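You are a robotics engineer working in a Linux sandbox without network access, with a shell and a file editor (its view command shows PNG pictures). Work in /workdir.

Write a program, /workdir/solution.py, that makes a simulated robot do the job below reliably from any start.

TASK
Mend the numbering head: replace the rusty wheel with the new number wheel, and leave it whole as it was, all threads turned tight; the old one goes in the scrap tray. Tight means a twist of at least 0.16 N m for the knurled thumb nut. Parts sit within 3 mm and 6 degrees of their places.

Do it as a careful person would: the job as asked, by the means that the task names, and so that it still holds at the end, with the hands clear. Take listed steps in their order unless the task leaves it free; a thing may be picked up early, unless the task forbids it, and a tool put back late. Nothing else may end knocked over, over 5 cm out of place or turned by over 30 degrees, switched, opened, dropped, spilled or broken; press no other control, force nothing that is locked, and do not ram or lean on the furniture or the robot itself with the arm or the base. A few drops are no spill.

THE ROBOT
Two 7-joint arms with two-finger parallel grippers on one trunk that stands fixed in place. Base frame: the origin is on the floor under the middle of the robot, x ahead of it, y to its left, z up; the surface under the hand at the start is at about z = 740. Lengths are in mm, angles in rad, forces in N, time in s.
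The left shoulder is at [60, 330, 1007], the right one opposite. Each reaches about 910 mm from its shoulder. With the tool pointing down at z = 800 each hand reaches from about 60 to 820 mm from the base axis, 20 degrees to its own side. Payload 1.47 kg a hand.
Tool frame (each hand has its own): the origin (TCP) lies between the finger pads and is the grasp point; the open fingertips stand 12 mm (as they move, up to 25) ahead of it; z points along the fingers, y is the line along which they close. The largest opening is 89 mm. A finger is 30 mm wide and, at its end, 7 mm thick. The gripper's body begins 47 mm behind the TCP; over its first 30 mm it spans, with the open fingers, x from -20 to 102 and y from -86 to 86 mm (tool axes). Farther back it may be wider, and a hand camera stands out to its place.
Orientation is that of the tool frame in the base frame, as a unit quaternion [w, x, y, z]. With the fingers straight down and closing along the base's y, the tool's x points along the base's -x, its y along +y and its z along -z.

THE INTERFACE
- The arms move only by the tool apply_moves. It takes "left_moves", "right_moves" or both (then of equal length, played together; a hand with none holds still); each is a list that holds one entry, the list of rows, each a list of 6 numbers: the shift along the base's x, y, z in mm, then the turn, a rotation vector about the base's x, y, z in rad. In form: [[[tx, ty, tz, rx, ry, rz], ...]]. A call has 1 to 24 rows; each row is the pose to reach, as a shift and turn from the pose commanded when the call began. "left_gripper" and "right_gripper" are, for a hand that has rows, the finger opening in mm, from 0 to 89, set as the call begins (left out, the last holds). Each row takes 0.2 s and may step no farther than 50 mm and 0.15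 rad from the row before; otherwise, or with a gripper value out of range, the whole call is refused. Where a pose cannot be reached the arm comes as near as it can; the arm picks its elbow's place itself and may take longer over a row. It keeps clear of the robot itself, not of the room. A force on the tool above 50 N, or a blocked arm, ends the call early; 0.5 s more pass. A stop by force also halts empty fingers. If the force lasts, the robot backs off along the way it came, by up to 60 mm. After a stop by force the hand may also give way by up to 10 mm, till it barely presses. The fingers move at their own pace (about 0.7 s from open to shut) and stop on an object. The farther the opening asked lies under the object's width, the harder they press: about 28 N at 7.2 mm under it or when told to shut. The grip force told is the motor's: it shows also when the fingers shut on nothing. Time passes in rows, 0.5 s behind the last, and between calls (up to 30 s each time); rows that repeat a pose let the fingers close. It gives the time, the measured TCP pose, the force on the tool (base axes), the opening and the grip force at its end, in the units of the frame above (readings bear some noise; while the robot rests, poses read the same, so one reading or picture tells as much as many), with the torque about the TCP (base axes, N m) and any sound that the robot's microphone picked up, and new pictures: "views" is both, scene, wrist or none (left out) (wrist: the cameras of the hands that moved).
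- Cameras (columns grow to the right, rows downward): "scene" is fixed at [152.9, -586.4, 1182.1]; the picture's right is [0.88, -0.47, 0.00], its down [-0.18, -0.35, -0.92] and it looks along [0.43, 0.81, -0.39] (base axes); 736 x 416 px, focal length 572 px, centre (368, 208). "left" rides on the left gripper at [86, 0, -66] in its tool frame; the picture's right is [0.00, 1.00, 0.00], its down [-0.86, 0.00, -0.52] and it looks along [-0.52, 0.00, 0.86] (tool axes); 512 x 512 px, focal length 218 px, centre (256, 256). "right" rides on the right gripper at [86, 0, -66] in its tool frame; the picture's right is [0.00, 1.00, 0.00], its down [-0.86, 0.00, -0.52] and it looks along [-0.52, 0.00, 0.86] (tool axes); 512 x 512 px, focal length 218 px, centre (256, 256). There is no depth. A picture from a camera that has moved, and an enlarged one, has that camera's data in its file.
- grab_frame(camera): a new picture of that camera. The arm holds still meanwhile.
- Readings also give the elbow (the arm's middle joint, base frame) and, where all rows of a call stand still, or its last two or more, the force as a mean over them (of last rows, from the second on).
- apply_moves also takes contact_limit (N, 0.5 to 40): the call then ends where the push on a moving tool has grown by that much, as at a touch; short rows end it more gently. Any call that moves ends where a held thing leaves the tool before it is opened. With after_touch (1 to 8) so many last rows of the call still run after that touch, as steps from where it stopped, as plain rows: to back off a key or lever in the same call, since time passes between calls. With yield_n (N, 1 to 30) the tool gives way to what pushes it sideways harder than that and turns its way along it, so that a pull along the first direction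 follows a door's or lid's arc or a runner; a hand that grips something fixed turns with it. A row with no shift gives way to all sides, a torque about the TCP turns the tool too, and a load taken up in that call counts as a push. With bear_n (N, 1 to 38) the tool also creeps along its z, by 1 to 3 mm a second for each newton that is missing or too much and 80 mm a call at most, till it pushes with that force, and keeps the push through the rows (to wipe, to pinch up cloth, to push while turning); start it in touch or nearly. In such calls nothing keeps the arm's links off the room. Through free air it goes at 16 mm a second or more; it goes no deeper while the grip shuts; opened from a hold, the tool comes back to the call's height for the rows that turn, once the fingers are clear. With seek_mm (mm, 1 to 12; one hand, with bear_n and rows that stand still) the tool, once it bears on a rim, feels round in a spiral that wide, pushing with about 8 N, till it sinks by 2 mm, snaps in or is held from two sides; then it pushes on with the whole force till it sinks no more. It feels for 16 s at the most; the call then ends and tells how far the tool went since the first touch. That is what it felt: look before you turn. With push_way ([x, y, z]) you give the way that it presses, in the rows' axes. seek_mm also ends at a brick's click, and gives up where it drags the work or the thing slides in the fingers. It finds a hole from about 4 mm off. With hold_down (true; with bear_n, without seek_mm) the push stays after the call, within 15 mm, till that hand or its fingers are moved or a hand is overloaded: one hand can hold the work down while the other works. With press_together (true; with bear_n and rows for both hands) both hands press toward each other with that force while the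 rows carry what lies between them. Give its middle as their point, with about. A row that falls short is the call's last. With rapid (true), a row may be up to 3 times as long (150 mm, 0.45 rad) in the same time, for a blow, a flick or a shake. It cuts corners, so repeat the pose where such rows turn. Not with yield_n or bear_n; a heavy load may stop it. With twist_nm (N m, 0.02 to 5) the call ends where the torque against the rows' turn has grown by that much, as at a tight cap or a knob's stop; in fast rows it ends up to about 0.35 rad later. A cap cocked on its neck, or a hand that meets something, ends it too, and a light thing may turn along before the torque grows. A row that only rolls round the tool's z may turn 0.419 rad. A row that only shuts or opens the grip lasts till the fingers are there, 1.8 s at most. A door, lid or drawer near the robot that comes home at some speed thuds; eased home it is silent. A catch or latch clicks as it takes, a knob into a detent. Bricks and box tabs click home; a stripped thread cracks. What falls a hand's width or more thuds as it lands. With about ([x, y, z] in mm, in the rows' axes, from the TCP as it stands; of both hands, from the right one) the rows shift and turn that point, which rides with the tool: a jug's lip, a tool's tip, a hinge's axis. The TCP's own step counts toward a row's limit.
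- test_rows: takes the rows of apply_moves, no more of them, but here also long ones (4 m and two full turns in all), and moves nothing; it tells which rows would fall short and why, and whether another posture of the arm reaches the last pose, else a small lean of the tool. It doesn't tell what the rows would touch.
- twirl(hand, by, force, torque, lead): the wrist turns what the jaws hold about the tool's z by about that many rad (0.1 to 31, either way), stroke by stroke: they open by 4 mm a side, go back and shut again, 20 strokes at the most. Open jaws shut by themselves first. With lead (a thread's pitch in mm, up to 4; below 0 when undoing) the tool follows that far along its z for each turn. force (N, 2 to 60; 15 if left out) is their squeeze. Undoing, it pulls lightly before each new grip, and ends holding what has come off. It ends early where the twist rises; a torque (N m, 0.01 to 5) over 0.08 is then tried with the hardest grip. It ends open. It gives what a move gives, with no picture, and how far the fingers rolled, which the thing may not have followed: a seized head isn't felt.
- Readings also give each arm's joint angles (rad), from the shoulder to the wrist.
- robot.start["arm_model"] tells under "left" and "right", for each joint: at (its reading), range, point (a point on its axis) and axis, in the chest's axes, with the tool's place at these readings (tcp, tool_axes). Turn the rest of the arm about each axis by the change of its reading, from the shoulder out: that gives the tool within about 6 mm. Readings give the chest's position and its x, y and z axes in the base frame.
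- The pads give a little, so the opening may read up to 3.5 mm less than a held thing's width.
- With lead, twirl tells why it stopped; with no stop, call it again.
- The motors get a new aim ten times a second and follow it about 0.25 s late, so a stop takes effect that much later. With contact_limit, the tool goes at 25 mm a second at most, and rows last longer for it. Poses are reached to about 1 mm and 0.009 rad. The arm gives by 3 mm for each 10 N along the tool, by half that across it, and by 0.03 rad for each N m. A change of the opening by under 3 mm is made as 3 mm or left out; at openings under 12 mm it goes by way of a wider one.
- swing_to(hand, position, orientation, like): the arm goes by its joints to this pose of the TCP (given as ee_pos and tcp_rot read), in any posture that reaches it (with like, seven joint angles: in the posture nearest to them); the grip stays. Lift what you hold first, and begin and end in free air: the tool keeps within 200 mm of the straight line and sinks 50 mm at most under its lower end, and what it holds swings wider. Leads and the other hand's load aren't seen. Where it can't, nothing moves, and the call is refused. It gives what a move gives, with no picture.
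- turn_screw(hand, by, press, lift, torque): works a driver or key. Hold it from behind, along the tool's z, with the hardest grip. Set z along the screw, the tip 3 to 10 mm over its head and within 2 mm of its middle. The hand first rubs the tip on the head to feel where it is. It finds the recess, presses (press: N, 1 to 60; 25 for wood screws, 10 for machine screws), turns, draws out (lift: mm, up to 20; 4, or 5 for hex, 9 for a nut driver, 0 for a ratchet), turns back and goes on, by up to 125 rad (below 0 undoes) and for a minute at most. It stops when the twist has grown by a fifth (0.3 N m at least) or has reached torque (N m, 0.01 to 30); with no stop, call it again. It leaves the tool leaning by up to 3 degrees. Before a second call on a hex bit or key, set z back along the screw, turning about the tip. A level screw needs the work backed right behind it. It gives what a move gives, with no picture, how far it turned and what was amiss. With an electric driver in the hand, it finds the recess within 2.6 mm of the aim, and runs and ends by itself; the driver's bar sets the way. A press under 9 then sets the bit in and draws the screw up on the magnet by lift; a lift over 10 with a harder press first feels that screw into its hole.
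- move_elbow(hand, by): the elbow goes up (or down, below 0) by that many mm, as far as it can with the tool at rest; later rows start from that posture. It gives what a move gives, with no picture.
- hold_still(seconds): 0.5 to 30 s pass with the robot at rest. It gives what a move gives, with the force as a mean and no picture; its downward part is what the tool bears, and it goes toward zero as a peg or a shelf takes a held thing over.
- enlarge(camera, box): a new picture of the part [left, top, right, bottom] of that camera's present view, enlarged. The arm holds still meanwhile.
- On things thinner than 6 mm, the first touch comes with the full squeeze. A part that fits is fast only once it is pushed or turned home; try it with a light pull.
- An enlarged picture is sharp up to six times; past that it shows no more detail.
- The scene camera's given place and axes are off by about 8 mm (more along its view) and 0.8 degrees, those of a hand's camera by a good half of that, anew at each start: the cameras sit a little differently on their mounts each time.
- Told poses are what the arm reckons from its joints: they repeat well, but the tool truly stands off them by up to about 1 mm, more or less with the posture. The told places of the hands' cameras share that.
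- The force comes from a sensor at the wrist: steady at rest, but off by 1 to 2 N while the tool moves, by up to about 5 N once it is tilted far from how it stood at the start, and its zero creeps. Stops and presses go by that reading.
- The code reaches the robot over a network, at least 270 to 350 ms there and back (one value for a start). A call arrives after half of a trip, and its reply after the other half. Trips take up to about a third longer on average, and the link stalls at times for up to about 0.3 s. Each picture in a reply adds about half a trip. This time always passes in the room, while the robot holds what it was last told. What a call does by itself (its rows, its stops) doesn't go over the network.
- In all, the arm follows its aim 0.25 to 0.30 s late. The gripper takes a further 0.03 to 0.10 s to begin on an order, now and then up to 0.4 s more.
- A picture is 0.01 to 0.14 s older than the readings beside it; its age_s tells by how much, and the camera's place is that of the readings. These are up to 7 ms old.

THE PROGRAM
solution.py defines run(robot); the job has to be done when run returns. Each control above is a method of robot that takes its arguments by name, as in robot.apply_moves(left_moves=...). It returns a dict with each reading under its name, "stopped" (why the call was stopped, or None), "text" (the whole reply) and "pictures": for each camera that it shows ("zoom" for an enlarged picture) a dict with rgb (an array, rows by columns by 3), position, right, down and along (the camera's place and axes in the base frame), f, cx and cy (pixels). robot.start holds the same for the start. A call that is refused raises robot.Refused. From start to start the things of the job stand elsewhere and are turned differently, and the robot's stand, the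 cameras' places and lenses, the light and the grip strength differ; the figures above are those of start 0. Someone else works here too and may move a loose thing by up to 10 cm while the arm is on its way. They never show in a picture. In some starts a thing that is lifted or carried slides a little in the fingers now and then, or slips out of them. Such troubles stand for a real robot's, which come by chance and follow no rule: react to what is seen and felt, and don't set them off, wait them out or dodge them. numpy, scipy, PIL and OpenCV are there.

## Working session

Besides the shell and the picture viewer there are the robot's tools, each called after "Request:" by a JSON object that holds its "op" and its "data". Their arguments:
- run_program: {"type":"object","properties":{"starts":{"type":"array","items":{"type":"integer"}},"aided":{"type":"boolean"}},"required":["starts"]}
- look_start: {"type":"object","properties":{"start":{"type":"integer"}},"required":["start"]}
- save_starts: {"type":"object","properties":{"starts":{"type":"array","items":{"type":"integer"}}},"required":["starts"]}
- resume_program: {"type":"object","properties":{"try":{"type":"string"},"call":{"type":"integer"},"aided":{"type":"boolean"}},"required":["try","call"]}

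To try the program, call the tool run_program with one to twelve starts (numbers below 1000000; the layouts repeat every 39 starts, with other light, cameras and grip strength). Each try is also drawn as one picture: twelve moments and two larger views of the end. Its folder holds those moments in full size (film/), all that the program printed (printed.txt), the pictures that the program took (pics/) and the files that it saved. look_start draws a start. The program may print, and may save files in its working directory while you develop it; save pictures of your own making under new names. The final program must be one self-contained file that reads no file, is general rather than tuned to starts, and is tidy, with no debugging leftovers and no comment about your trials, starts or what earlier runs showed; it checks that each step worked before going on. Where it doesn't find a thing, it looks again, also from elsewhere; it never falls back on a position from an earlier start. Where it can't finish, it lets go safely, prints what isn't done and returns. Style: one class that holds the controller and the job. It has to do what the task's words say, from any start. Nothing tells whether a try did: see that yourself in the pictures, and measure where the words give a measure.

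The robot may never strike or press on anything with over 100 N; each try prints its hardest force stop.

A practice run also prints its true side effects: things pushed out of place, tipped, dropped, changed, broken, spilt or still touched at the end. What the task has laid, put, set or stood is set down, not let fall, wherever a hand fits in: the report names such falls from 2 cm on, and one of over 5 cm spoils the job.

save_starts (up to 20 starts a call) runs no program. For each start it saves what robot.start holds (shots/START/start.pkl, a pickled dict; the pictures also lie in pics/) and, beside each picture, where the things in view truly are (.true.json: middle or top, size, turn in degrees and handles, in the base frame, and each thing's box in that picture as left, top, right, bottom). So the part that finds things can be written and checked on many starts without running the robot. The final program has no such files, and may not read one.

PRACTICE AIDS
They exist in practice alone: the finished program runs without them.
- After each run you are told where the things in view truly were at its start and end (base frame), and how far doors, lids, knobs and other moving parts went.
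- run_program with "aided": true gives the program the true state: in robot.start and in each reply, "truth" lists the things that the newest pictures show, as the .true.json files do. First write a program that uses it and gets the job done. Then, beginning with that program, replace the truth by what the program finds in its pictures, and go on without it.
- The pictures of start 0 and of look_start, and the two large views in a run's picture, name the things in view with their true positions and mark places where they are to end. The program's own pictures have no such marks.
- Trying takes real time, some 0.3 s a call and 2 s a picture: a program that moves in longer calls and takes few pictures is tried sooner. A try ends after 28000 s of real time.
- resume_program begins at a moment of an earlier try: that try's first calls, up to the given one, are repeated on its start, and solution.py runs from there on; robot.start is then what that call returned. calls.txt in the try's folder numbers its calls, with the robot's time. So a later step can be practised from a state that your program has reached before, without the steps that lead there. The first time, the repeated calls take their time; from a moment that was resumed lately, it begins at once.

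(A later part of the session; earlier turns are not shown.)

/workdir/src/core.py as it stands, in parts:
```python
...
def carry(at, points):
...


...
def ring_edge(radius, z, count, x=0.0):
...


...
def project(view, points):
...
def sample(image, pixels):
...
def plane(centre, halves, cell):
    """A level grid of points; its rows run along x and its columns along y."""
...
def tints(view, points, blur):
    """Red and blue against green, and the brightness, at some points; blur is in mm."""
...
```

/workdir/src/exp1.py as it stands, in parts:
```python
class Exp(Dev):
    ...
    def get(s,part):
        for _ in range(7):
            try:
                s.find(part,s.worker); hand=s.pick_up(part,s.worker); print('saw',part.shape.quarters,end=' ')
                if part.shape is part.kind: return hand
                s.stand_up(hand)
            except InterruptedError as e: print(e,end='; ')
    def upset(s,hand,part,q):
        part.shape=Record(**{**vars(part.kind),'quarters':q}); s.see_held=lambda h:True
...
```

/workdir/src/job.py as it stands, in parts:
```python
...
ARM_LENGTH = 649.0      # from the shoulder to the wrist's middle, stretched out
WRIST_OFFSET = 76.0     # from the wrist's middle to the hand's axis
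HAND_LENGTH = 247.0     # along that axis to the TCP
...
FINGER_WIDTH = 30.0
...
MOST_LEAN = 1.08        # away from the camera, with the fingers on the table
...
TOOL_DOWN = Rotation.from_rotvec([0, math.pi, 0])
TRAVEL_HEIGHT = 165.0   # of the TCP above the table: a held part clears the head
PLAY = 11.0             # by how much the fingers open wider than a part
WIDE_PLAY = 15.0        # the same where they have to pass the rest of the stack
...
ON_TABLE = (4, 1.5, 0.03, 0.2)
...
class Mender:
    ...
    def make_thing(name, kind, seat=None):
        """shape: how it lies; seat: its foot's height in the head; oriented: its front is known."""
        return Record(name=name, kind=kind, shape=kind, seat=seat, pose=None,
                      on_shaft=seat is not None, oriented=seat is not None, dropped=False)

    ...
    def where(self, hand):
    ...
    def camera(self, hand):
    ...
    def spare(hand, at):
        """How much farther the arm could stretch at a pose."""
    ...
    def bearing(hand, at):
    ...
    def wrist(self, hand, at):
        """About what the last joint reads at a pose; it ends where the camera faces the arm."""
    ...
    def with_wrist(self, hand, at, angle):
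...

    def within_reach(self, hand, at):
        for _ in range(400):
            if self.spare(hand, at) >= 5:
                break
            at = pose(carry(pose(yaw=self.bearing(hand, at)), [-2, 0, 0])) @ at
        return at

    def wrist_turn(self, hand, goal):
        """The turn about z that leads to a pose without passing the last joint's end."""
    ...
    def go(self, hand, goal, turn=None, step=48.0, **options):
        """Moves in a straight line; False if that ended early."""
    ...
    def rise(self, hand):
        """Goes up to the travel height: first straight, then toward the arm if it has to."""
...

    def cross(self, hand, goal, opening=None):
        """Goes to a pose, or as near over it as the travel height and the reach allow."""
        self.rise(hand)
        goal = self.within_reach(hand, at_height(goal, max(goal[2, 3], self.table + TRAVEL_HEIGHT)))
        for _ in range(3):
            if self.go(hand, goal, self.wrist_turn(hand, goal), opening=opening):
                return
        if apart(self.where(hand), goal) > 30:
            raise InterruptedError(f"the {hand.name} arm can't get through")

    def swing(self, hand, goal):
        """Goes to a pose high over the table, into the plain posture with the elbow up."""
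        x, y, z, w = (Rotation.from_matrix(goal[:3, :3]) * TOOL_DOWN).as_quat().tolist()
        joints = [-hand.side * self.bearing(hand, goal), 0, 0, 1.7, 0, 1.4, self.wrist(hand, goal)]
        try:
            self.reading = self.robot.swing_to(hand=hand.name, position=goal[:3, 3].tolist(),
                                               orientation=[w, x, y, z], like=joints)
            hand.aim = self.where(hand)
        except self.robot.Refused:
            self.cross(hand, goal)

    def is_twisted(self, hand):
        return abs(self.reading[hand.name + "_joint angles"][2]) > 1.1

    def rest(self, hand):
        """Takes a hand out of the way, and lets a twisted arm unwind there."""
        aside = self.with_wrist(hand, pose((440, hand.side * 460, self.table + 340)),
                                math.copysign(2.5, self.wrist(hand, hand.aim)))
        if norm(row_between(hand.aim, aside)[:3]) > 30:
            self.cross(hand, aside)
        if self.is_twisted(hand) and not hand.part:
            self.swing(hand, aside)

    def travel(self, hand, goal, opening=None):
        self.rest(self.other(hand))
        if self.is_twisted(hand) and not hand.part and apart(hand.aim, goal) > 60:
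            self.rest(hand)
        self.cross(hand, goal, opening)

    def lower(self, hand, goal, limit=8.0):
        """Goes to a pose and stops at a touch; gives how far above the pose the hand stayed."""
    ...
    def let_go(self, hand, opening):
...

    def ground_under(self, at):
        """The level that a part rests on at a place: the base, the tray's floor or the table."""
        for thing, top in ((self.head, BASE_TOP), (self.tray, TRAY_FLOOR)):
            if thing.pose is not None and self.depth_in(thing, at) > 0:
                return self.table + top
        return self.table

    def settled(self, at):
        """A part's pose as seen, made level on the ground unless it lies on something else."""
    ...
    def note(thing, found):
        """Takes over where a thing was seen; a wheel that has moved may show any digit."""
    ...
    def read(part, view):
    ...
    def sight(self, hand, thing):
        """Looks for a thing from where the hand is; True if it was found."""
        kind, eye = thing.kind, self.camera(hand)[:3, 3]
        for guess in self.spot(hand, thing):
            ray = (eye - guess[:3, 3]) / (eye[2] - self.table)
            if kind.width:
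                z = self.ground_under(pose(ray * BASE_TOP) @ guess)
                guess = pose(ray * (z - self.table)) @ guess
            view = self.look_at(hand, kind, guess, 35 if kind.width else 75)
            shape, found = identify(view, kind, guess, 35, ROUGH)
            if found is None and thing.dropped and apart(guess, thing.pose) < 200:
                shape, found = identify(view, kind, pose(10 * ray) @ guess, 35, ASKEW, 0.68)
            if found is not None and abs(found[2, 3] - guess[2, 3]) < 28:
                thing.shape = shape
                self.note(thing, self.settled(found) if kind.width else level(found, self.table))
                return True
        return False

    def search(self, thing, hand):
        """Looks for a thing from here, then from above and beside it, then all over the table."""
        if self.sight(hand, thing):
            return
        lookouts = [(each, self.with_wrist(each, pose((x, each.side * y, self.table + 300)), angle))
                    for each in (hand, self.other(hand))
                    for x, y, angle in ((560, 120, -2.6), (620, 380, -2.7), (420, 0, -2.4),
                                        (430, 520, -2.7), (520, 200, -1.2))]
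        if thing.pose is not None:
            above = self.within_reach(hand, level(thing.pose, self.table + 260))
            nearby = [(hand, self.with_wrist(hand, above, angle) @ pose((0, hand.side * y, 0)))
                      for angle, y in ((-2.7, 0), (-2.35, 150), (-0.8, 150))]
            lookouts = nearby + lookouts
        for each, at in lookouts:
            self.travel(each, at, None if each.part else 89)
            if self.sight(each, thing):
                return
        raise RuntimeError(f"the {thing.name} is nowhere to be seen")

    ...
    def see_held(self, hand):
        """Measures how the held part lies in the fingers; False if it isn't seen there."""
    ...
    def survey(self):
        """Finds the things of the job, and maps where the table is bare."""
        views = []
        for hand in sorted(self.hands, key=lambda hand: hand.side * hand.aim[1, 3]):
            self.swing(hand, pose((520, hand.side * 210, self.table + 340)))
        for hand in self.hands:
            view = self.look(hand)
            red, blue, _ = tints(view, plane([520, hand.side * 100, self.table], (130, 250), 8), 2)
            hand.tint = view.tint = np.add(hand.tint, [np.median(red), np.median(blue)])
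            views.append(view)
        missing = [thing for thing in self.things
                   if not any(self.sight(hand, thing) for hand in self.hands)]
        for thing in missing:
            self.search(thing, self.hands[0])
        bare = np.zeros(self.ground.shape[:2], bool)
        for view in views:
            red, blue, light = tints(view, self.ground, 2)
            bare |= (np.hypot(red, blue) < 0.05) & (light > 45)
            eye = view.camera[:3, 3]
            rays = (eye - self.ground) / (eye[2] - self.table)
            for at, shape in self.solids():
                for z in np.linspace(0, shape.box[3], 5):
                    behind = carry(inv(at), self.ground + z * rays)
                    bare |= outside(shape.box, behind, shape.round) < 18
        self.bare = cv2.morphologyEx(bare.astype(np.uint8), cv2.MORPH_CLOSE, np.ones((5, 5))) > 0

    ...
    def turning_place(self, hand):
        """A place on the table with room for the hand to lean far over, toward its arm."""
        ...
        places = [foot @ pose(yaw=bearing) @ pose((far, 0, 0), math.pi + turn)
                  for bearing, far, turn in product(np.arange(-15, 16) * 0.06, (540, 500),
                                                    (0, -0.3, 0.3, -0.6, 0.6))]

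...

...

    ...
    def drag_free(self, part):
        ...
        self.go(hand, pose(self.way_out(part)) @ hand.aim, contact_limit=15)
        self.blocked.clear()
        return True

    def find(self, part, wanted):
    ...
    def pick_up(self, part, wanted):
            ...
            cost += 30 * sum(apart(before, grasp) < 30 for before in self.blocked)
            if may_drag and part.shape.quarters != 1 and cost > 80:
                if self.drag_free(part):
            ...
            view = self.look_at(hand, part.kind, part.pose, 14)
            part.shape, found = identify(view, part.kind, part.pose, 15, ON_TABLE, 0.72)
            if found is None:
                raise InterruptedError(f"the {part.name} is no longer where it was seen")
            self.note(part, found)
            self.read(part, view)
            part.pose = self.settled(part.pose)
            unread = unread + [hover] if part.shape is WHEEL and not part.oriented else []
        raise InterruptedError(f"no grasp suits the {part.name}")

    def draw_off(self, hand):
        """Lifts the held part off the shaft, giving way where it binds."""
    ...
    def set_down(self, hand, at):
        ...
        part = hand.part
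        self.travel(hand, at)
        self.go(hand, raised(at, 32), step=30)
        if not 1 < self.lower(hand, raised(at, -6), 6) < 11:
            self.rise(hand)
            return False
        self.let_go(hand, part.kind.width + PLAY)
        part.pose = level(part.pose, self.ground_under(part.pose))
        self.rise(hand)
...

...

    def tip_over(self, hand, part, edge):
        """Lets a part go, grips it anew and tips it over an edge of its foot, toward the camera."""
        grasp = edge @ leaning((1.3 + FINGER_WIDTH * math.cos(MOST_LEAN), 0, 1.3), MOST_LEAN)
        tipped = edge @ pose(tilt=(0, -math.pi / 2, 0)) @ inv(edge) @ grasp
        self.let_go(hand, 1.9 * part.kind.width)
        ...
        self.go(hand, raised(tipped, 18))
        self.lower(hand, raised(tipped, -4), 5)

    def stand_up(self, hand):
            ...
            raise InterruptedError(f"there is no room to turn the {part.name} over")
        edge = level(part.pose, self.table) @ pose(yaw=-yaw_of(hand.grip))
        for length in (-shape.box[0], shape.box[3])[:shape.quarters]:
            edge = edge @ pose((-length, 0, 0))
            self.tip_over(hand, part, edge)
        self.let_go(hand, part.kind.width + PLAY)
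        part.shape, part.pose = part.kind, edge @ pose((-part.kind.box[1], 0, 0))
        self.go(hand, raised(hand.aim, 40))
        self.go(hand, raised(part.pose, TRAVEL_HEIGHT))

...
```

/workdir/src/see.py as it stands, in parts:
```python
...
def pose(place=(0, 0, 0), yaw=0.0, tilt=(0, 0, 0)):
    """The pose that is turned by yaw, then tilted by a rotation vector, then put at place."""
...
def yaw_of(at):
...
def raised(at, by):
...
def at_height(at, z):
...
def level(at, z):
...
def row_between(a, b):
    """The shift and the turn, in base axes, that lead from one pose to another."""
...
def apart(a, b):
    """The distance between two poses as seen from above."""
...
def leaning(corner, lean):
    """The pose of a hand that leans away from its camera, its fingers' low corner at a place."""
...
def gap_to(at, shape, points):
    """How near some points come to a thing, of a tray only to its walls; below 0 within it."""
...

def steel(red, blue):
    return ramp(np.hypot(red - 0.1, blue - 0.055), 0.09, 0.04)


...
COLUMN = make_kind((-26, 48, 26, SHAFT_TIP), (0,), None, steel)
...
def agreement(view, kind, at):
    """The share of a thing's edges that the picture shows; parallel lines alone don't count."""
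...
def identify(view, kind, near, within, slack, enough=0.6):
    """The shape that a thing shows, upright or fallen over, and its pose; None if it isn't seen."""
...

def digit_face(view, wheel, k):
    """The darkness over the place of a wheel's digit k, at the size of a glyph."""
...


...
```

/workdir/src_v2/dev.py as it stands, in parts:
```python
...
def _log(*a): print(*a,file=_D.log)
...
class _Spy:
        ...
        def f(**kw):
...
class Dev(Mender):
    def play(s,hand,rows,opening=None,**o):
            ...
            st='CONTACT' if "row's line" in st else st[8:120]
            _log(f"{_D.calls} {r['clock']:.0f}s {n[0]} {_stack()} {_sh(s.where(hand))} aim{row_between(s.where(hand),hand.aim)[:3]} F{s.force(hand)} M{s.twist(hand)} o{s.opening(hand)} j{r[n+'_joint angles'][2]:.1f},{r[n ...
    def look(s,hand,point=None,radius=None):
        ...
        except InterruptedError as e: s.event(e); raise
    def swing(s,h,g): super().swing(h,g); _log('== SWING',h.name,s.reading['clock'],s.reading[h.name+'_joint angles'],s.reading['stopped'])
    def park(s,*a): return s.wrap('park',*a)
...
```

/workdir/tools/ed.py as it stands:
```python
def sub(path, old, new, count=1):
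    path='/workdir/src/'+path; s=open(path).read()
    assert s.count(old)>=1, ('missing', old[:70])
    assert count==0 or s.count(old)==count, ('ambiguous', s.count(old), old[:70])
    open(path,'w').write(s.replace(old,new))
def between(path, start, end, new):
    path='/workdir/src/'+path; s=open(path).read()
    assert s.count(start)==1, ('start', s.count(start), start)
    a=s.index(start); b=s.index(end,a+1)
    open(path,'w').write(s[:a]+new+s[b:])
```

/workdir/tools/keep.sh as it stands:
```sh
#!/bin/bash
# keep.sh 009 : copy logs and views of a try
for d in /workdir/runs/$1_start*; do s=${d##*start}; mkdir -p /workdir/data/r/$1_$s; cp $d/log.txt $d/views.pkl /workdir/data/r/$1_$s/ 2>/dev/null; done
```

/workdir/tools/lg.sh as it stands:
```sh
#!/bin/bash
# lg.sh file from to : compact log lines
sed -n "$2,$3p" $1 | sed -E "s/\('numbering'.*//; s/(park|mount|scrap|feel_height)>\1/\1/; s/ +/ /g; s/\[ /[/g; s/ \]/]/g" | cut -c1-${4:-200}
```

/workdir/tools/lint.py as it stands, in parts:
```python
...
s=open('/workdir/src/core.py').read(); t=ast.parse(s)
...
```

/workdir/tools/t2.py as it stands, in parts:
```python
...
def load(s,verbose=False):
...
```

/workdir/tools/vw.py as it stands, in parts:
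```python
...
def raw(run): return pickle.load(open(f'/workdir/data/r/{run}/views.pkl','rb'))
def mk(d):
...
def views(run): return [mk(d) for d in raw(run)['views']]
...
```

View /workdir/view/a1.png

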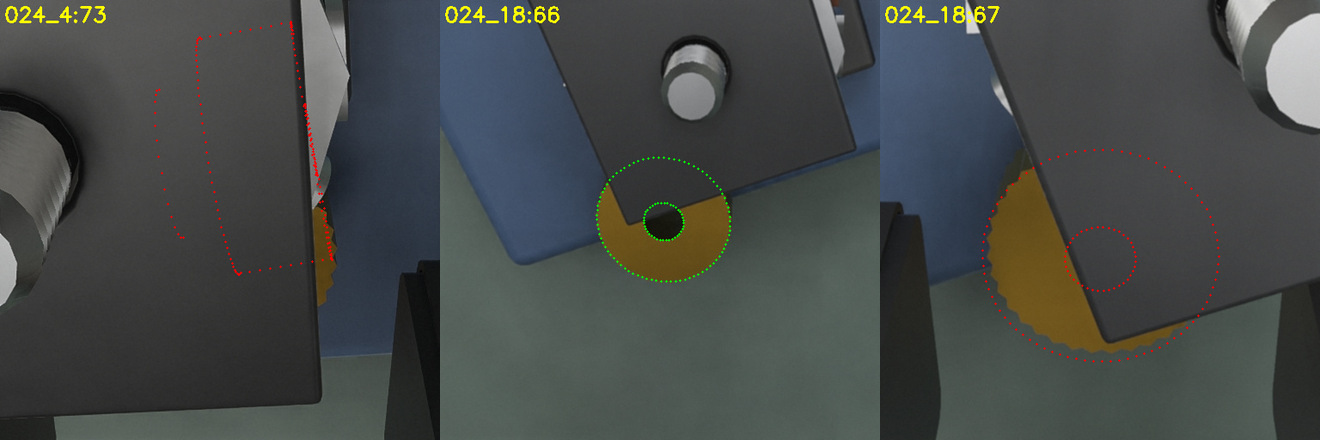

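```bash
cd /workdir && python3 - <<'E'
import pickle
v=pickle.load(open('/workdir/data/r/024_1/views.pkl','rb'))['views']
for i in range(len(v)-14,len(v)): print(i,v[i]['stack'][-20:],v[i]['hand'][:3,3].round(),[(t['centre'],t['tilt']) for t in v[i]['truth'] if 'nut' in t['name']],[(f[0],round(f[4],2)) for f in v[i]['fits']])
E
python3 tools/vw.py a1 024_1:79,80,81
```

```text
68 nd>search>sight>spot [440. -54. 906.] [([587.0, -25.0, 849.0], 0)] []
69 search>sight>look_at [440. -54. 906.] [([587.0, -25.0, 849.0], 0)] [('WHEEL', np.float64(0.21)), ('WHEEL2', np.float64(0.22)), ('WHEEL1', np.float64(0.71))]
70 k_up>pick_up>look_at [440. -56. 810.] [([587.0, -25.0, 849.0], 0)] [('WHEEL', np.float64(0.27)), ('WHEEL2', np.float64(0.3)), ('WHEEL1', np.float64(0.84))]
71 _up>see_held>look_at [371. -61. 905.] [([587.0, -25.0, 849.0], 0)] [('WHEEL1', np.float64(0.9))]
72 nd>search>sight>spot [395. -78. 905.] [([587.0, -25.0, 849.0], 0)] []
73 search>sight>look_at [395. -78. 905.] [([587.0, -25.0, 849.0], 0)] [('WHEEL', np.float64(0.88))]
74 k_up>pick_up>look_at [394. -79. 786.] [([587.0, -25.0, 849.0], 0)] [('WHEEL', np.float64(0.97))]
75 ark>see_held>look_at [394. -78. 906.] [([587.0, -25.0, 849.0], 0)] [('WHEEL', np.float64(0.9))]
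76 list_parts [588. -26. 906.] [([587.0, -25.0, 849.0], 0)] []
77 ee_on_shaft>see_head [587. -26. 906.] [([587.0, -25.0, 849.0], 0)] [('STAND', np.float64(1.0))]
78 see_on_shaft>look_at [587. -26. 906.] [([587.0, -25.0, 849.0], 0)] [('NUT', np.float64(1.0))]
79 nd>search>sight>spot [607. -73. 906.] [([604.0, -62.0, 773.0], 5)] []
80 search>sight>look_at [607. -73. 906.] [([604.0, -62.0, 773.0], 5)] [('NUT', np.float64(0.59)), ('NUT2', np.float64(0.36)), ('NUT1', np.float64(0.26)), ('NUT', np.float64(0.63)), ('NUT2', np.float64(0.41))]
81 search>sight>look_at [607. -73. 906.] [([604.0, -62.0, 773.0], 5)] [('NUT', np.float64(0.68)), ('NUT2', np.float64(0.39)), ('NUT1', np.float64(0.35))]
```

View /workdir/view/a1.png

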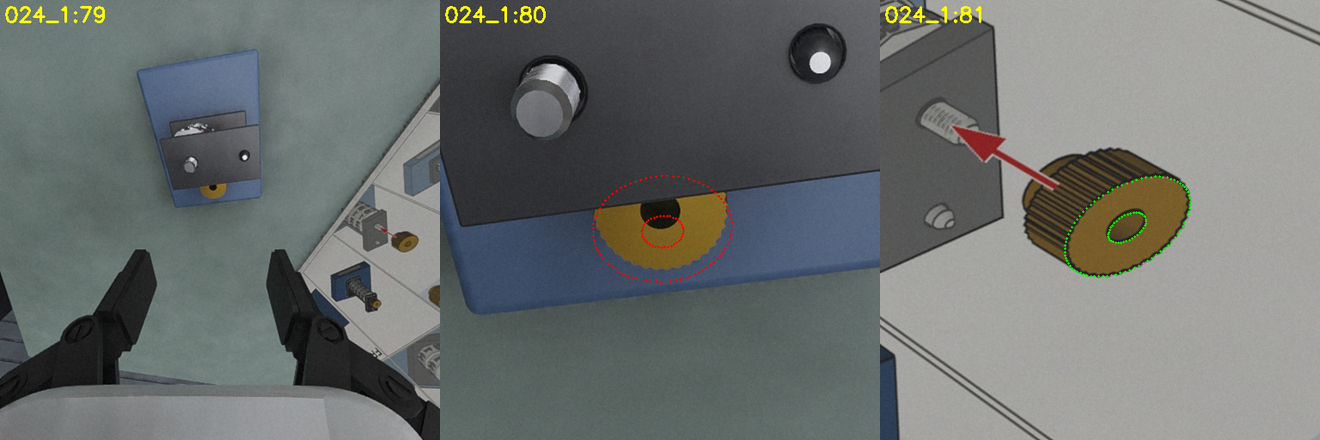

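```bash
cd /workdir && cat > /tmp/t3.py <<'E'
import sys,glob; sys.path.insert(0,'/workdir/tools')
from vw import *
T=[];F=[]
for d in sorted(glob.glob('/workdir/data/r/01[5-9]_*')+glob.glob('/workdir/data/r/02*')):
    run=d.split('/')[-1]
    for i,v in enumerate(raw(run)['views']):
        if 'sight' not in v['stack'] or not v['fits'] or not v['truth']: continue
        name,gs,slack,r,q=max(v['fits'],key=lambda f:f[4]*(f[0][-1]!='1' or run>'024'))
        key={'WHE':'umber wheel','RUS':'rusty','NUT':'nut','PLA':'plate','HEA':'stand','STA':'stand'}[name[:3]]
        at=r if r is not None else gs[0]; kind=getattr(core,name)
        real=any(key in t['name'] and norm(np.array(t['centre'][:2])-at[:2,3])<45 for t in v['truth'])
        V=mk(v); red,blue,light=tints(V,carry(at,ring_edge(kind.box[2]+25,0,48,sum(kind.box[:2])/2)[None,:,:3]),2)
        share=np.mean((np.hypot(red,blue)<0.05)&(light>20))
        (T if real else F).append((round(share,2),round(q,2),name,run[1:]+':'+str(i),round(at[2,3])))
print(len(T),*[' '.join(map(str,t))+';' for t in sorted(t for t in T if t[4]<755 and t[2][:5]!='RUSTY')[:10]])
print(len(F),*[' '.join(map(str,t))+';' for t in sorted(F,key=lambda t:-t[1])[:14]])
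print(*[' '.join(map(str,t))+';' for t in sorted((t for t in T if t[3][:2] in('15','22') or int(t[3].split(':')[1])<14),key=lambda t:t[1])[:10]])
E
python3 /tmp/t3.py
```

```text
708 0.21 0.3 WHEEL 20_1:50 751; 0.38 0.84 PLATE 20_7:23 741; 0.42 0.62 PLATE 20_7:91 734; 0.42 0.65 PLATE 20_7:79 734; 0.42 0.69 PLATE 20_7:38 740; 0.42 0.71 PLATE 20_7:83 740; 0.42 0.73 PLATE 20_7:43 734; 0.42 0.74 PLATE 20_7:75 734; 0.42 0.75 PLATE 20_7:34 734; 0.42 0.75 PLATE 20_7:95 739;
447 0.33 1.0 WHEEL2 23_3:71 758; 0.0 0.99 WHEEL2 23_1:58 756; 0.0 0.68 NUT 24_1:81 740; 0.0 0.58 PLATE 20_4:114 777; 0.1 0.52 PLATE 20_4:84 765; 0.0 0.5 NUT 19_4:26 740; 0.0 0.5 PLATE 20_4:72 777; 0.31 0.5 PLATE 20_4:103 740; 0.5 0.5 PLATE 20_4:132 740; 0.38 0.5 PLATE 20_4:136 740; 0.15 0.49 PLATE 22_14:60 765; 0.0 0.49 PLATE 23_7:22 766; 0.21 0.48 PLATE 20_0:26 765; 0.0 0.47 WHEEL2 20_1:95 740;
0.65 0.18 HEAD 23_38:3 740; 0.19 0.29 WHEEL 15_10:8 765; 0.21 0.29 WHEEL2 19_1:8 765; 0.17 0.3 WHEEL 22_26:8 765; 0.21 0.31 WHEEL 20_1:8 765; 0.21 0.32 WHEEL 23_1:8 765; 0.21 0.32 WHEEL2 23_35:8 765; 0.21 0.33 WHEEL 15_1:8 765; 0.21 0.34 WHEEL 22_15:8 765; 0.23 0.34 WHEEL 23_3:11 765;
```

```bash
cd /workdir && cat > /tmp/e.py <<'E'
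import sys; sys.path.insert(0,'/workdir/tools')
from ed import *
sub('see.py','''def steel(red, blue):''','''def table_top(red, blue):
    return np.hypot(red, blue) < 0.05


def steel(red, blue):''')
sub('see.py','''def digit_face(''','''def may_be_drawing(view, kind, at):
    """Whether a match is a poor one with no table round it, as on a leaflet."""
    red, blue, _ = tints(view, carry(at, ring_edge(kind.box[2] + 25, 0, 48)[None, :, :3]), 2)
    return table_top(red, blue).mean() < 0.1 and agreement(view, kind, at) < 0.85


def digit_face(''')
sub('job.py','(np.hypot(red, blue) < 0.05) & (light > 45)','table_top(red, blue) & (light > 45)')
between('job.py','            if found is not None and abs(found[2, 3] - guess[2, 3]) < 28:','    def search(','''            if found is None or abs(found[2, 3] - guess[2, 3]) > 28:
                continue
            on_table = kind.width and self.ground_under(found) == self.table
            if not (on_table and may_be_drawing(view, shape, found)):
                thing.shape = shape
                self.note(thing, self.settled(found) if kind.width else level(found, self.table))
                return True
        return False

''')
between('job.py','    def cross(','    def travel(','''    def cross(self, hand, goal, opening=None):
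        """Goes to a pose, or as near over it as the travel height and the reach allow."""
        self.rise(hand)
        goal = self.within_reach(hand, at_height(goal, max(goal[2, 3], self.table + TRAVEL_HEIGHT)))
        for attempt in range(3):
            if self.go(hand, goal, self.wrist_turn(hand, goal), opening=opening):
                return
            if attempt == 1 and self.is_twisted(hand):
                above = level(hand.aim, self.table + HIGH_UP)
                self.swing(hand, self.within_reach(hand, self.with_wrist(hand, above, 0), 40))
        if apart(self.where(hand), goal) > 30:
            raise InterruptedError(f"the {hand.name} arm can't get through")

    def swing(self, hand, goal):
        """Goes to a pose high over the table, into the plain posture; False if it can't."""
        x, y, z, w = (Rotation.from_matrix(goal[:3, :3]) * TOOL_DOWN).as_quat().tolist()
        joints = [-hand.side * self.bearing(hand, goal), 0, 0, 1.7, 0, 1.4, self.wrist(hand, goal)]
        try:
            self.reading = self.robot.swing_to(hand=hand.name, position=goal[:3, 3].tolist(),
                                               orientation=[w, x, y, z], like=joints)
        except self.robot.Refused:
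            return False
        hand.aim = self.where(hand)
        return True

    def is_twisted(self, hand):
        """Whether the upper arm is rolled far round, or the elbow is bent the wrong way."""
        roll, elbow = self.reading[hand.name + "_joint angles"][2:4]
        return abs(roll) > 1.1 or elbow < STRAIGHT_ELBOW

    def rest(self, hand):
        """Takes a hand out of the way, and lets a twisted arm unwind there."""
        aside = self.with_wrist(hand, pose((440, hand.side * 460, self.table + HIGH_UP)),
                                math.copysign(2.5, self.wrist(hand, hand.aim)))
        if norm(row_between(hand.aim, aside)[:3]) > 30:
            self.cross(hand, aside)
        if self.is_twisted(hand) and not hand.part:
            self.swing(hand, aside)

''')
sub('job.py','''    def within_reach(self, hand, at):
        for _ in range(400):
            if self.spare(hand, at) >= 5:''','''    def within_reach(self, hand, at, margin=5):
        for _ in range(400):
            if self.spare(hand, at) >= margin:''')
sub('job.py','''            self.swing(hand, pose((520, hand.side * 210, self.table + 340)))
''','''            lookout = pose((520, hand.side * 210, self.table + HIGH_UP))
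            if not self.swing(hand, lookout):
                self.cross(hand, lookout)
''')
sub('job.py','''PLAY = 11.0 ''','''HIGH_UP = 340.0         # the height for looking round, resting and unwinding an arm
PLAY = 11.0 ''')
sub('job.py','''WRIST_OFFSET = 76.0 ''','''STRAIGHT_ELBOW = 0.38   # what the fourth joint reads then
WRIST_OFFSET = 76.0 ''')
sub('job.py','(540, 500)','(500, 480)')
between('job.py','    def tip_over(','        tipped = edge','''    def tip_over(self, hand, part, edge, beyond):
        """Grips a part anew, to so far beyond an edge of its foot, and tips it over that edge."""
        grasp = edge @ leaning((FINGER_WIDTH * math.cos(MOST_LEAN) - beyond, 0, 1.3), MOST_LEAN)
''')
sub('job.py','''        self.lower(hand, raised(tipped, -4), 5)
''','''        self.lower(hand, raised(tipped, beyond - 3), 5)
''')
sub('job.py','''        self.travel(hand, at)
        self.see_held(hand)
        if self.lower(hand, raised(at, -6), 6) > 15:''','''        self.travel(hand, at)
        if self.is_twisted(hand):
            self.cross(hand, raised(at, 200))
            self.swing(hand, hand.aim)
            self.cross(hand, at)
        self.see_held(hand)
        if self.lower(hand, raised(at, -6), 6) > 15:''')
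between('job.py','''        edge = level(part.pose, self.table) @ pose(yaw=-yaw_of(hand.grip))''','''        self.let_go(hand, part.kind.width + PLAY)
        part.shape, part.pose''','''        edge = level(part.pose, self.table) @ pose(yaw=-yaw_of(hand.grip))
        edge = edge @ pose((shape.box[0], 0, 0))
        if shape.quarters == 2:
            self.tip_over(hand, part, edge, -1.3)
            edge = edge @ pose((-shape.box[3], 0, 0))
        self.tip_over(hand, part, edge, 3.0)
''')
between('job.py','''            part.shape, found = identify(view, part.kind, part.pose, 15, ON_TABLE, 0.72)''','''            unread = unread + [hover]''','''            shape, found = identify(view, part.kind, part.pose, 15, ON_TABLE, 0.72)
            if found is not None:
                part.shape = shape
                self.note(part, found)
                self.read(part, view)
                part.pose = self.settled(part.pose)
            elif not (part.dropped and self.is_hidden(hand, part)):
                self.blocked.append(grasp)
                raise InterruptedError(f"the {part.name} is no longer where it was seen")
''')
sub('job.py','''    def ground_under(self, at):''','''    def is_hidden(self, hand, part):
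        """Whether the head stands between a hand's camera and a part."""
        line = np.linspace(part.pose[:3, 3], self.camera(hand)[:3, 3], 30)
        return gap_to(self.head.pose, COLUMN, line[8:]) < 0

    def ground_under(self, at):''')
sub('dev.py','''    def swing(s,h,g): super().swing(h,g); _log('== SWING',h.name,s.reading['clock'],s.reading[h.name+'_joint angles'],s.reading['stopped'])''','''    def swing(s,h,g): r=super().swing(h,g); _log('== SWING',r,h.name,s.reading['clock'],s.reading[h.name+'_joint angles'],s.reading['stopped']); return r''')
sub('dev.py','''j{r[n+'_joint angles'][2]:.1f},''','''j{r[n+'_joint angles'][2]:.1f},{r[n+'_joint angles'][3]:.1f},''')
sub('exp1.py','''            except InterruptedError as e: print(e,end='; ')
''','''            except InterruptedError as e: print(str(e)[4:22],end='; ')
        raise RuntimeError('no get')
''')
E
python3 /tmp/e.py && python3 tools/build.py dev exp1 && python3 tools/lint.py
```

```text
unused method __init__
unused fn run
wheel_edges unused {'eye'}
nut_edges unused {'eye'}
undefined []
```

Request:
{"op": "run_program", "data": {"starts": [1,3,4,13,18], "aided": true}}

```text
start 1: the program ran to its end; ended at 963 s after 432 calls; force stops 0; side effects: none; picture: runs/025_start1/film.png
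truly, at the start (base frame, mm): numbering head stand middle [594.0, -23.0, 796.0], turned -75.0 degrees; number wheel middle [587.0, -25.0, 778.0], turned -75.0 degrees; number wheel middle [587.0, -25.0, 790.0], turned -75.0 degrees; number wheel middle [587.0, -25.0, 802.0], turned -75.0 degrees; new number wheel middle [546.0, -281.0, 746.0], turned -21.0 degrees; number wheel middle [587.0, -25.0, 826.0], turned -75.0 degrees; end plate middle [601.0, -21.0, 836.0], turned -75.0 degrees; knurled thumb nut middle [587.0, -25.0, 849.0], turned -75.0 degrees; rusty wheel middle [587.0, -25.0, 814.0], turned -75.0 degrees; scrap top [737.0, 205.0, 744.0], turned -102.0 degrees; scrap tray middle [737.0, 205.0, 751.0], turned -102.0 degrees
truly, at the end (base frame, mm): numbering head stand middle [594.0, -23.0, 796.0], turned -75.0 degrees; number wheel middle [587.0, -25.0, 778.0], turned -75.0 degrees; number wheel middle [587.0, -25.0, 790.0], turned -75.0 degrees; number wheel middle [587.0, -25.0, 802.0], turned -75.0 degrees; new number wheel middle [442.0, -56.0, 746.0], turned -19.0 degrees; number wheel middle [587.0, -25.0, 826.0], turned -74.0 degrees; end plate middle [601.0, -21.0, 836.0], turned -75.0 degrees; knurled thumb nut middle [593.0, -62.0, 776.0], turned -2.0 degrees; rusty wheel middle [587.0, -25.0, 814.0], turned -75.0 degrees; scrap top [737.0, 205.0, 744.0], turned -102.0 degrees
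saw 0 | upset 2 new wheel is no lo; saw 2 saw 0 | upset 2 saw 2 saw 0 | upset 1 saw 1 saw 0 
| drop saw 0 | drop saw 0 | drop thumb nut is no lo; thumb nut is hemme; thumb nut is hemme; thumb nut is hemme; thumb nut is hemme; thumb nut is hemme; thumb nut is hemme; Stopped: no get. Not done: take the head apart; put the rusty wheel in the scrap tray; fit the new wheel; put the head together and tighten the nut.
140s new wheel GONE; 162s UP2; 298s UP2; 490s UP1; 733s thumb nut GONE; 774s thumb nut is hemmed in; 812s thumb nut is hemmed in; 841s thumb nut is hemmed in; 880s thumb nut is hemmed in; 918s thumb nut is hemmed in; 957s thumb nut is hemmed in

start 3: the program ran to its end; ended at 1053 s after 470 calls; force stops 0; side effects: none; picture: runs/025_start3/film.png
truly, at the start (base frame, mm): numbering head stand middle [574.0, -139.0, 796.0], turned -124.0 degrees; number wheel middle [567.0, -135.0, 778.0], turned -124.0 degrees; number wheel middle [567.0, -135.0, 790.0], turned -124.0 degrees; number wheel middle [567.0, -135.0, 802.0], turned -124.0 degrees; new number wheel middle [618.0, -388.0, 746.0], turned -147.0 degrees; number wheel middle [567.0, -135.0, 826.0], turned -124.0 degrees; end plate middle [580.0, -143.0, 836.0], turned -124.0 degrees; knurled thumb nut middle [567.0, -135.0, 849.0], turned -124.0 degrees; rusty wheel middle [567.0, -135.0, 814.0], turned -124.0 degrees; scrap top [635.0, 99.0, 744.0], turned -76.0 degrees; scrap tray middle [635.0, 99.0, 751.0], turned -76.0 degrees
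truly, at the end (base frame, mm): numbering head stand middle [574.0, -139.0, 796.0], turned -124.0 degrees; number wheel middle [567.0, -135.0, 778.0], turned -124.0 degrees; number wheel middle [567.0, -135.0, 790.0], turned -124.0 degrees; number wheel middle [567.0, -135.0, 802.0], turned -124.0 degrees; new number wheel middle [488.0, -264.0, 746.0], turned -94.0 degrees; number wheel middle [567.0, -135.0, 826.0], turned -124.0 degrees; end plate middle [580.0, -143.0, 836.0], turned -124.0 degrees; knurled thumb nut middle [438.0, -52.0, 748.0], turned 64.0 degrees; rusty wheel middle [567.0, -135.0, 814.0], turned -124.0 degrees; scrap top [635.0, 99.0, 744.0], turned -76.0 degrees
saw 0 | upset 2 saw 2 saw 0 | upset 2 saw 2 saw 0 | upset 1 saw 1 saw 0 
| drop saw 0 | drop saw 2 saw 0 | drop saw 1 saw 1 saw 0 | drop saw 0 
The head is mended and its nut is tight; the rusty wheel is in the scrap tray.

start 4: the program ran to its end; ended at 1299 s after 556 calls; force stops 0; side effects: none; picture: runs/025_start4/film.png
truly, at the start (base frame, mm): numbering head stand middle [647.0, 1.0, 796.0], turned -122.0 degrees; number wheel middle [640.0, 5.0, 778.0], turned -122.0 degrees; number wheel middle [640.0, 5.0, 790.0], turned -122.0 degrees; number wheel middle [640.0, 5.0, 802.0], turned -122.0 degrees; new number wheel middle [663.0, -140.0, 746.0], turned -168.0 degrees; number wheel middle [640.0, 5.0, 826.0], turned -122.0 degrees; end plate middle [653.0, -3.0, 836.0], turned -122.0 degrees; knurled thumb nut middle [640.0, 5.0, 849.0], turned -122.0 degrees; rusty wheel middle [640.0, 5.0, 814.0], turned -122.0 degrees; scrap top [628.0, 210.0, 744.0], turned -93.0 degrees; scrap tray middle [628.0, 210.0, 751.0], turned -93.0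 degrees
truly, at the end (base frame, mm): numbering head stand middle [647.0, 1.0, 796.0], turned -122.0 degrees; number wheel middle [640.0, 5.0, 778.0], turned -122.0 degrees; number wheel middle [640.0, 5.0, 790.0], turned -122.0 degrees; number wheel middle [640.0, 5.0, 802.0], turned -122.0 degrees; new number wheel middle [561.0, -123.0, 746.0], turned -31.0 degrees; number wheel middle [640.0, 5.0, 826.0], turned -126.0 degrees; end plate middle [653.0, -3.0, 836.0], turned -120.0 degrees; knurled thumb nut middle [611.0, 24.0, 779.0], turned -143.0 degrees; rusty wheel middle [640.0, 5.0, 814.0], turned -122.0 degrees; scrap top [628.0, 210.0, 744.0], turned -93.0 degrees
saw 0 | upset 2 saw 2 saw 0 | upset 2 saw 2 saw 0 | upset 1 saw 1 saw 0 
| drop saw 0 | drop hand met something; hand met something; hand met something; hand met something; hand met something; hand met something; hand met something; Stopped: no get. Not done: take the head apart; put the rusty wheel in the scrap tray; fit the new wheel; put the head together and tighten the nut.
134s UP2; 257s UP2; 526s UP1; 824s MET thumb nut; 880s MET thumb nut; 977s MET thumb nut; 1072s MET thumb nut; 1105s MET thumb nut; 1197s MET thumb nut; 1293s MET thumb nut

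start 13: the program ran to its end; ended at 995 s after 461 calls; force stops 0; side effects: nh nut on the floor; picture: runs/025_start13/film.png
truly, at the start (base frame, mm): numbering head stand middle [571.0, -3.0, 796.0], turned -97.0 degrees; number wheel middle [563.0, -3.0, 778.0], turned -97.0 degrees; number wheel middle [563.0, -3.0, 790.0], turned -97.0 degrees; number wheel middle [563.0, -3.0, 802.0], turned -97.0 degrees; new number wheel middle [624.0, -242.0, 746.0], turned 18.0 degrees; number wheel middle [563.0, -3.0, 826.0], turned -97.0 degrees; end plate middle [578.0, -4.0, 836.0], turned -97.0 degrees; knurled thumb nut middle [563.0, -3.0, 849.0], turned -97.0 degrees; rusty wheel middle [563.0, -3.0, 814.0], turned -97.0 degrees; scrap top [743.0, 203.0, 744.0], turned -93.0 degrees; scrap tray middle [743.0, 203.0, 751.0], turned -93.0 degrees
truly, at the end (base frame, mm): 
saw 0 | upset 2 saw 2 saw 0 | upset 2 saw 2 saw 0 | upset 1 saw 1 new wheel is no lo; saw 0 
| drop saw 0 | drop saw 0 | drop saw 1 saw 1 saw 0 | drop Stopped: the thumb nut is nowhere to be seen. Not done: take the head apart; put the rusty wheel in the scrap tray; fit the new wheel; put the head together and tighten the nut.
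127s UP2; 252s UP2; 540s UP1; 583s new wheel GONE; 843s UP1; 880s UP1

start 18: the program ran to its end; ended at 991 s after 459 calls; force stops 0; side effects: none; picture: runs/025_start18/film.png
truly, at the start (base frame, mm): numbering head stand middle [456.0, 34.0, 796.0], turned -53.0 degrees; number wheel middle [449.0, 29.0, 778.0], turned -53.0 degrees; number wheel middle [449.0, 29.0, 790.0], turned -53.0 degrees; number wheel middle [449.0, 29.0, 802.0], turned -53.0 degrees; new number wheel middle [522.0, -197.0, 746.0], turned 9.0 degrees; number wheel middle [449.0, 29.0, 826.0], turned -53.0 degrees; end plate middle [461.0, 38.0, 836.0], turned -53.0 degrees; knurled thumb nut middle [449.0, 29.0, 849.0], turned -53.0 degrees; rusty wheel middle [449.0, 29.0, 814.0], turned -53.0 degrees; scrap top [630.0, 137.0, 744.0], turned -97.0 degrees; numbering head leaflet middle [787.0, -293.0, 873.0], turned -111.0 degrees; scrap tray middle [630.0, 137.0, 751.0], turned -97.0 degrees
truly, at the end (base frame, mm): numbering head stand middle [456.0, 34.0, 796.0], turned -53.0 degrees; number wheel middle [449.0, 29.0, 778.0], turned -53.0 degrees; number wheel middle [449.0, 29.0, 790.0], turned -53.0 degrees; number wheel middle [449.0, 29.0, 802.0], turned -53.0 degrees; new number wheel middle [429.0, -128.0, 746.0], turned -105.0 degrees; number wheel middle [449.0, 29.0, 826.0], turned -53.0 degrees; end plate middle [461.0, 38.0, 836.0], turned -53.0 degrees; knurled thumb nut middle [433.0, 196.0, 748.0], turned 33.0 degrees; rusty wheel middle [449.0, 29.0, 814.0], turned -53.0 degrees; scrap top [630.0, 137.0, 744.0], turned -97.0 degrees
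saw 0 | upset 2 saw 2 saw 0 | upset 2 saw 2 saw 0 | upset 1 saw 1 saw 0 
| drop saw 2 saw 0 | drop saw 0 | drop saw 1 saw 1 saw 0 | drop saw 0 
The head is mended and its nut is tight; the rusty wheel is in the scrap tray.
```

```bash
cd /workdir && tools/keep.sh 025; grep -h '^== ' data/r/025_13/log.txt | grep -A2 UP1 | tr '\n' ' '; for s in 1 4; do f=data/r/025_$s/log.txt; n=$(grep -n 'SETBACK' $f | tail -1 | cut -d: -f1); echo; tools/lg.sh $f $((n-15)) $((n)) 150; done; a=$(grep 'LOOK' data/r/025_1/log.txt | tail -1 | awk '{print substr($3,2)}'); b=$(grep 'LOOK.*sight' data/r/025_4/log.txt | tail -1 | awk '{print substr($3,2)}'); python3 tools/vw.py a1 025_1:$a 025_4:$b
```

```text
== SETBACK UP1 == stand_up None == FIND new wheel real 671 -- == SETBACK UP1 == park True == stand_up None -- == SETBACK UP1 == stand_up None == FIND thumb nut real 1215 
423 LOOK p82 r find>find>search>sight>spot
424 LOOK p83 r find>find>search>sight>look_at ('knurled t', [591.0, -62.0, 776.0], 0.0, 49)
 FIT p83 NUT q0.31 n14 None
 FIT p83 NUT2 q0.33 n14 None
 FIT p83 NUT1 q0.41 n42 None
 FIT p83 NUT q0.96 n16 [591.3 -56.0 772.0 y-8.9 t49.0,-6.4]
== find None
 BEST r [588.5 -78.3 796.8 y-98.6 t17.9,-1.5] 100.4
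 BEST l [589.6 -76.9 808.0 y90.0 t0.0,0.0] 4.4
425 941s r pick_up>pick_up>drag_free>rest>cross [439.5 -459.3 1080.5 y-55.8 t0.1,-0.2] aim[0.4 -0.6 0.] F[0.9 0. -0.1] M0.0 o88.8 j0.7,2.0,-2.74 
426 946s l pick_up>pick_up>drag_free>cross [590.8 -76.0 906.1 y90.0 t0.0,-0.2] aim[-1.1 -0.8 -0.4] F[0.3 0.3 -0.2] M0.0 o0.0 j0.2,1.1,-0.84 
427 951s l pick_up>pick_up>drag_free>lower [590.6 -77.6 811.0 y90.0 t-0.1,-0.1] aim[-1. 0.7 0.] F[0.9 -0.9 1.3] M0.0 o0.0 j0.2,1.2,-0.82 CONTACT
428 952s l pick_up>pick_up>drag_free>lower [590.4 -77.5 810.9 y90.0 t-0.2,-0.3] aim[-0.8 0.6 0.] F[1. -0.7 1.4] M-0.01 o0.0 j0.2,1.2,-0.82 CONTACT
429 953s l pick_up>pick_up>drag_free [590.5 -77.7 810.7 y90.0 t-0.2,0.1] aim[-0.9 0.8 -2.3] F[1.1 -1.2 3.5] M0.0 o0.0 j0.2,1.2,-0.83 
430 957s l pick_up>pick_up>drag_free [566.9 -120.9 807.3 y90.0 t-0.1,0.2] aim[-0.3 -0.3 0.8] F[0.6 0.3 0.2] M0.0 o0.0 j0.2,1.1,-0.76 
== SETBACK the thumb nut is hemmed in

 FIT p159 NUT2 q0.39 n14 None
 FIT p159 NUT1 q0.95 n6 [613.0 22.9 766.0 y161.2 t-2.8,-9.6]
== find None
 BEST r [607.6 24.5 793.4 y-18.7 t0.8,1.2] 172.4
548 1279s l pick_up>pick_up>rest>cross [440.3 459.2 1079.6 y55.5 t0.1,-0.1] aim[-0.3 0.7 0.] F[0.1 -0.4 -0.2] M-0.04 o88.7 j0.7,2.0,-2.69 
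549 1283s r pick_up>pick_up>cross [608.4 23.7 905.6 y-18.6 t0.7,1.4] aim[-0.7 0.7 -0.7] F[0.5 -0.3 -2.5] M0.01 o38.8 j0.5,1.2,-2.09 
550 1288s r pick_up>pick_up>descend>lower [608.0 24.4 824.4 y-18.6 t0.7,1.4] aim[-0.4 0.1 0.] F[-0.3 -0.4 -2.2] M-0.02 o39.1 j0.5,1.3,-2.06 
551 LOOK p160 r pick_up>pick_up>look_at ('knurled t', [611.0, 24.0, 779.0], -142.0, 100)
 FIT p160 NUT q0.42 n14 None
 FIT p160 NUT2 q0.42 n14 None
 FIT p160 NUT1 q0.91 n42 [613.1 22.7 765.1 y161.0 t-2.9,-9.8]
 BEST r [613.2 22.4 793.6 y-19.0 t0.9,1.0] 180.3
552 1290s r pick_up>pick_up [608.5 24.9 824.1 y-19.1 t1.1,1.2] aim[4.7 -2.5 0.5] F[-7.2 1. -1.2] M-0.19 o39.1 j0.5,1.3,-2.06 
553 1292s r pick_up>pick_up>grip>descend>lower [608.5 25.4 823.1 y-19.2 t1.0,1.0] aim[4.7 -3. 0.] F[-1.4 -1.1 -2.3] M-0.05 o39.1 j0.5,1.3,-2.05 CONTAC
554 1293s r pick_up>pick_up>grip>descend>lower [608.6 25.9 818.7 y-19.3 t1.2,0.7] aim[4.6 -3.5 0.] F[-0.3 -1.3 -3.] M-0.02 o39.1 j0.5,1.3,-2.05 CONTAC
== SETBACK the hand met something on its way to the thumb nut
```

View /workdir/view/a1.png

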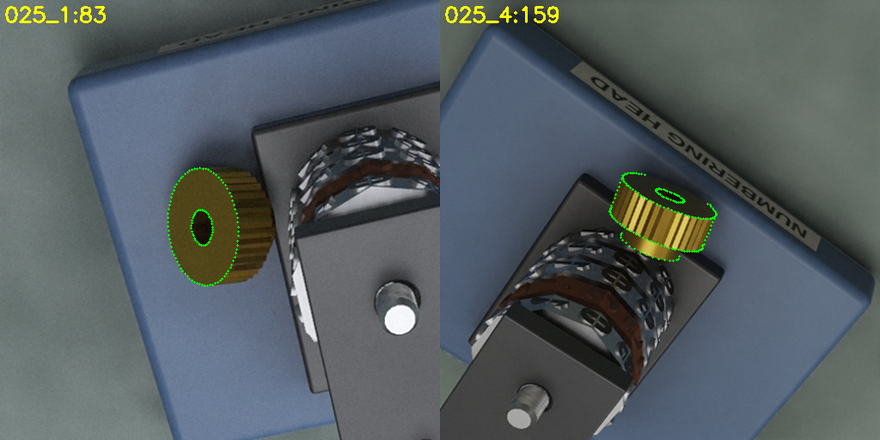

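```bash
cd /workdir && cat > /tmp/e.py <<'E'
import sys; sys.path.insert(0,'/workdir/tools')
from ed import *
sub('job.py','''        return Record(name=name, kind=kind, shape=kind, seat=seat, pose=None,
                      on_shaft=seat is not None, oriented=seat is not None, dropped=False)''','''        return Record(name=name, kind=kind, shape=kind, seat=seat, pose=None, dropped=False,
                      drags=0, on_shaft=seat is not None, oriented=seat is not None)''')
sub('job.py','part.shape.quarters != 1 and cost > 80:','part.shape.quarters != 1 and cost > 80 + 15 * part.drags:')
sub('job.py','''        self.blocked.clear()
''','''        self.blocked.clear()
        part.drags += 1
''')
E
python3 /tmp/e.py; python3 tools/build.py dev; cat > /tmp/t4.py <<'E'
import sys,glob; sys.path.insert(0,'/workdir/tools')
from vw import *
ims=[]
for run in ('023_3','023_7','015_12'):
    got={0:[],1:[]}
    for i,v in enumerate(raw(run)['views']):
        fs=[f for f in v['fits'] if f[0]=='PLATE' and f[3] is not None and f[4]>0.8]
        t=[t for t in v['truth'] if 'plate' in t['name']]
        if not fs or not t or 'shaft' in v['stack']: continue
        V=mk(v); P=plane([15,0,8],(35,20),0.2); im=sample(V.rgb,project(V,carry(fs[0][3],P))).mean(2)
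        im=cv2.GaussianBlur(im,(0,0),2); im=np.clip(128+(im/np.median(im)-1)*900,0,255).astype(np.uint8); im=np.dstack([im]*3)
        cv2.putText(im,f"{run[1:]}:{i} t{t[0]['tilt']}",(5,20),0,0.55,(255,255,0),2); got[int(t[0]['tilt']>90)].append(im)
    ims.append(np.hstack((got[0]*3)[:3]+(got[1]*3)[-3:]) if got[0] and got[1] else np.zeros((350,1200,3),np.uint8))
cv2.imwrite('/workdir/view/a1.png',np.vstack(ims)[...,::-1])
E
python3 /tmp/t4.py
```

```text
(no output)
```

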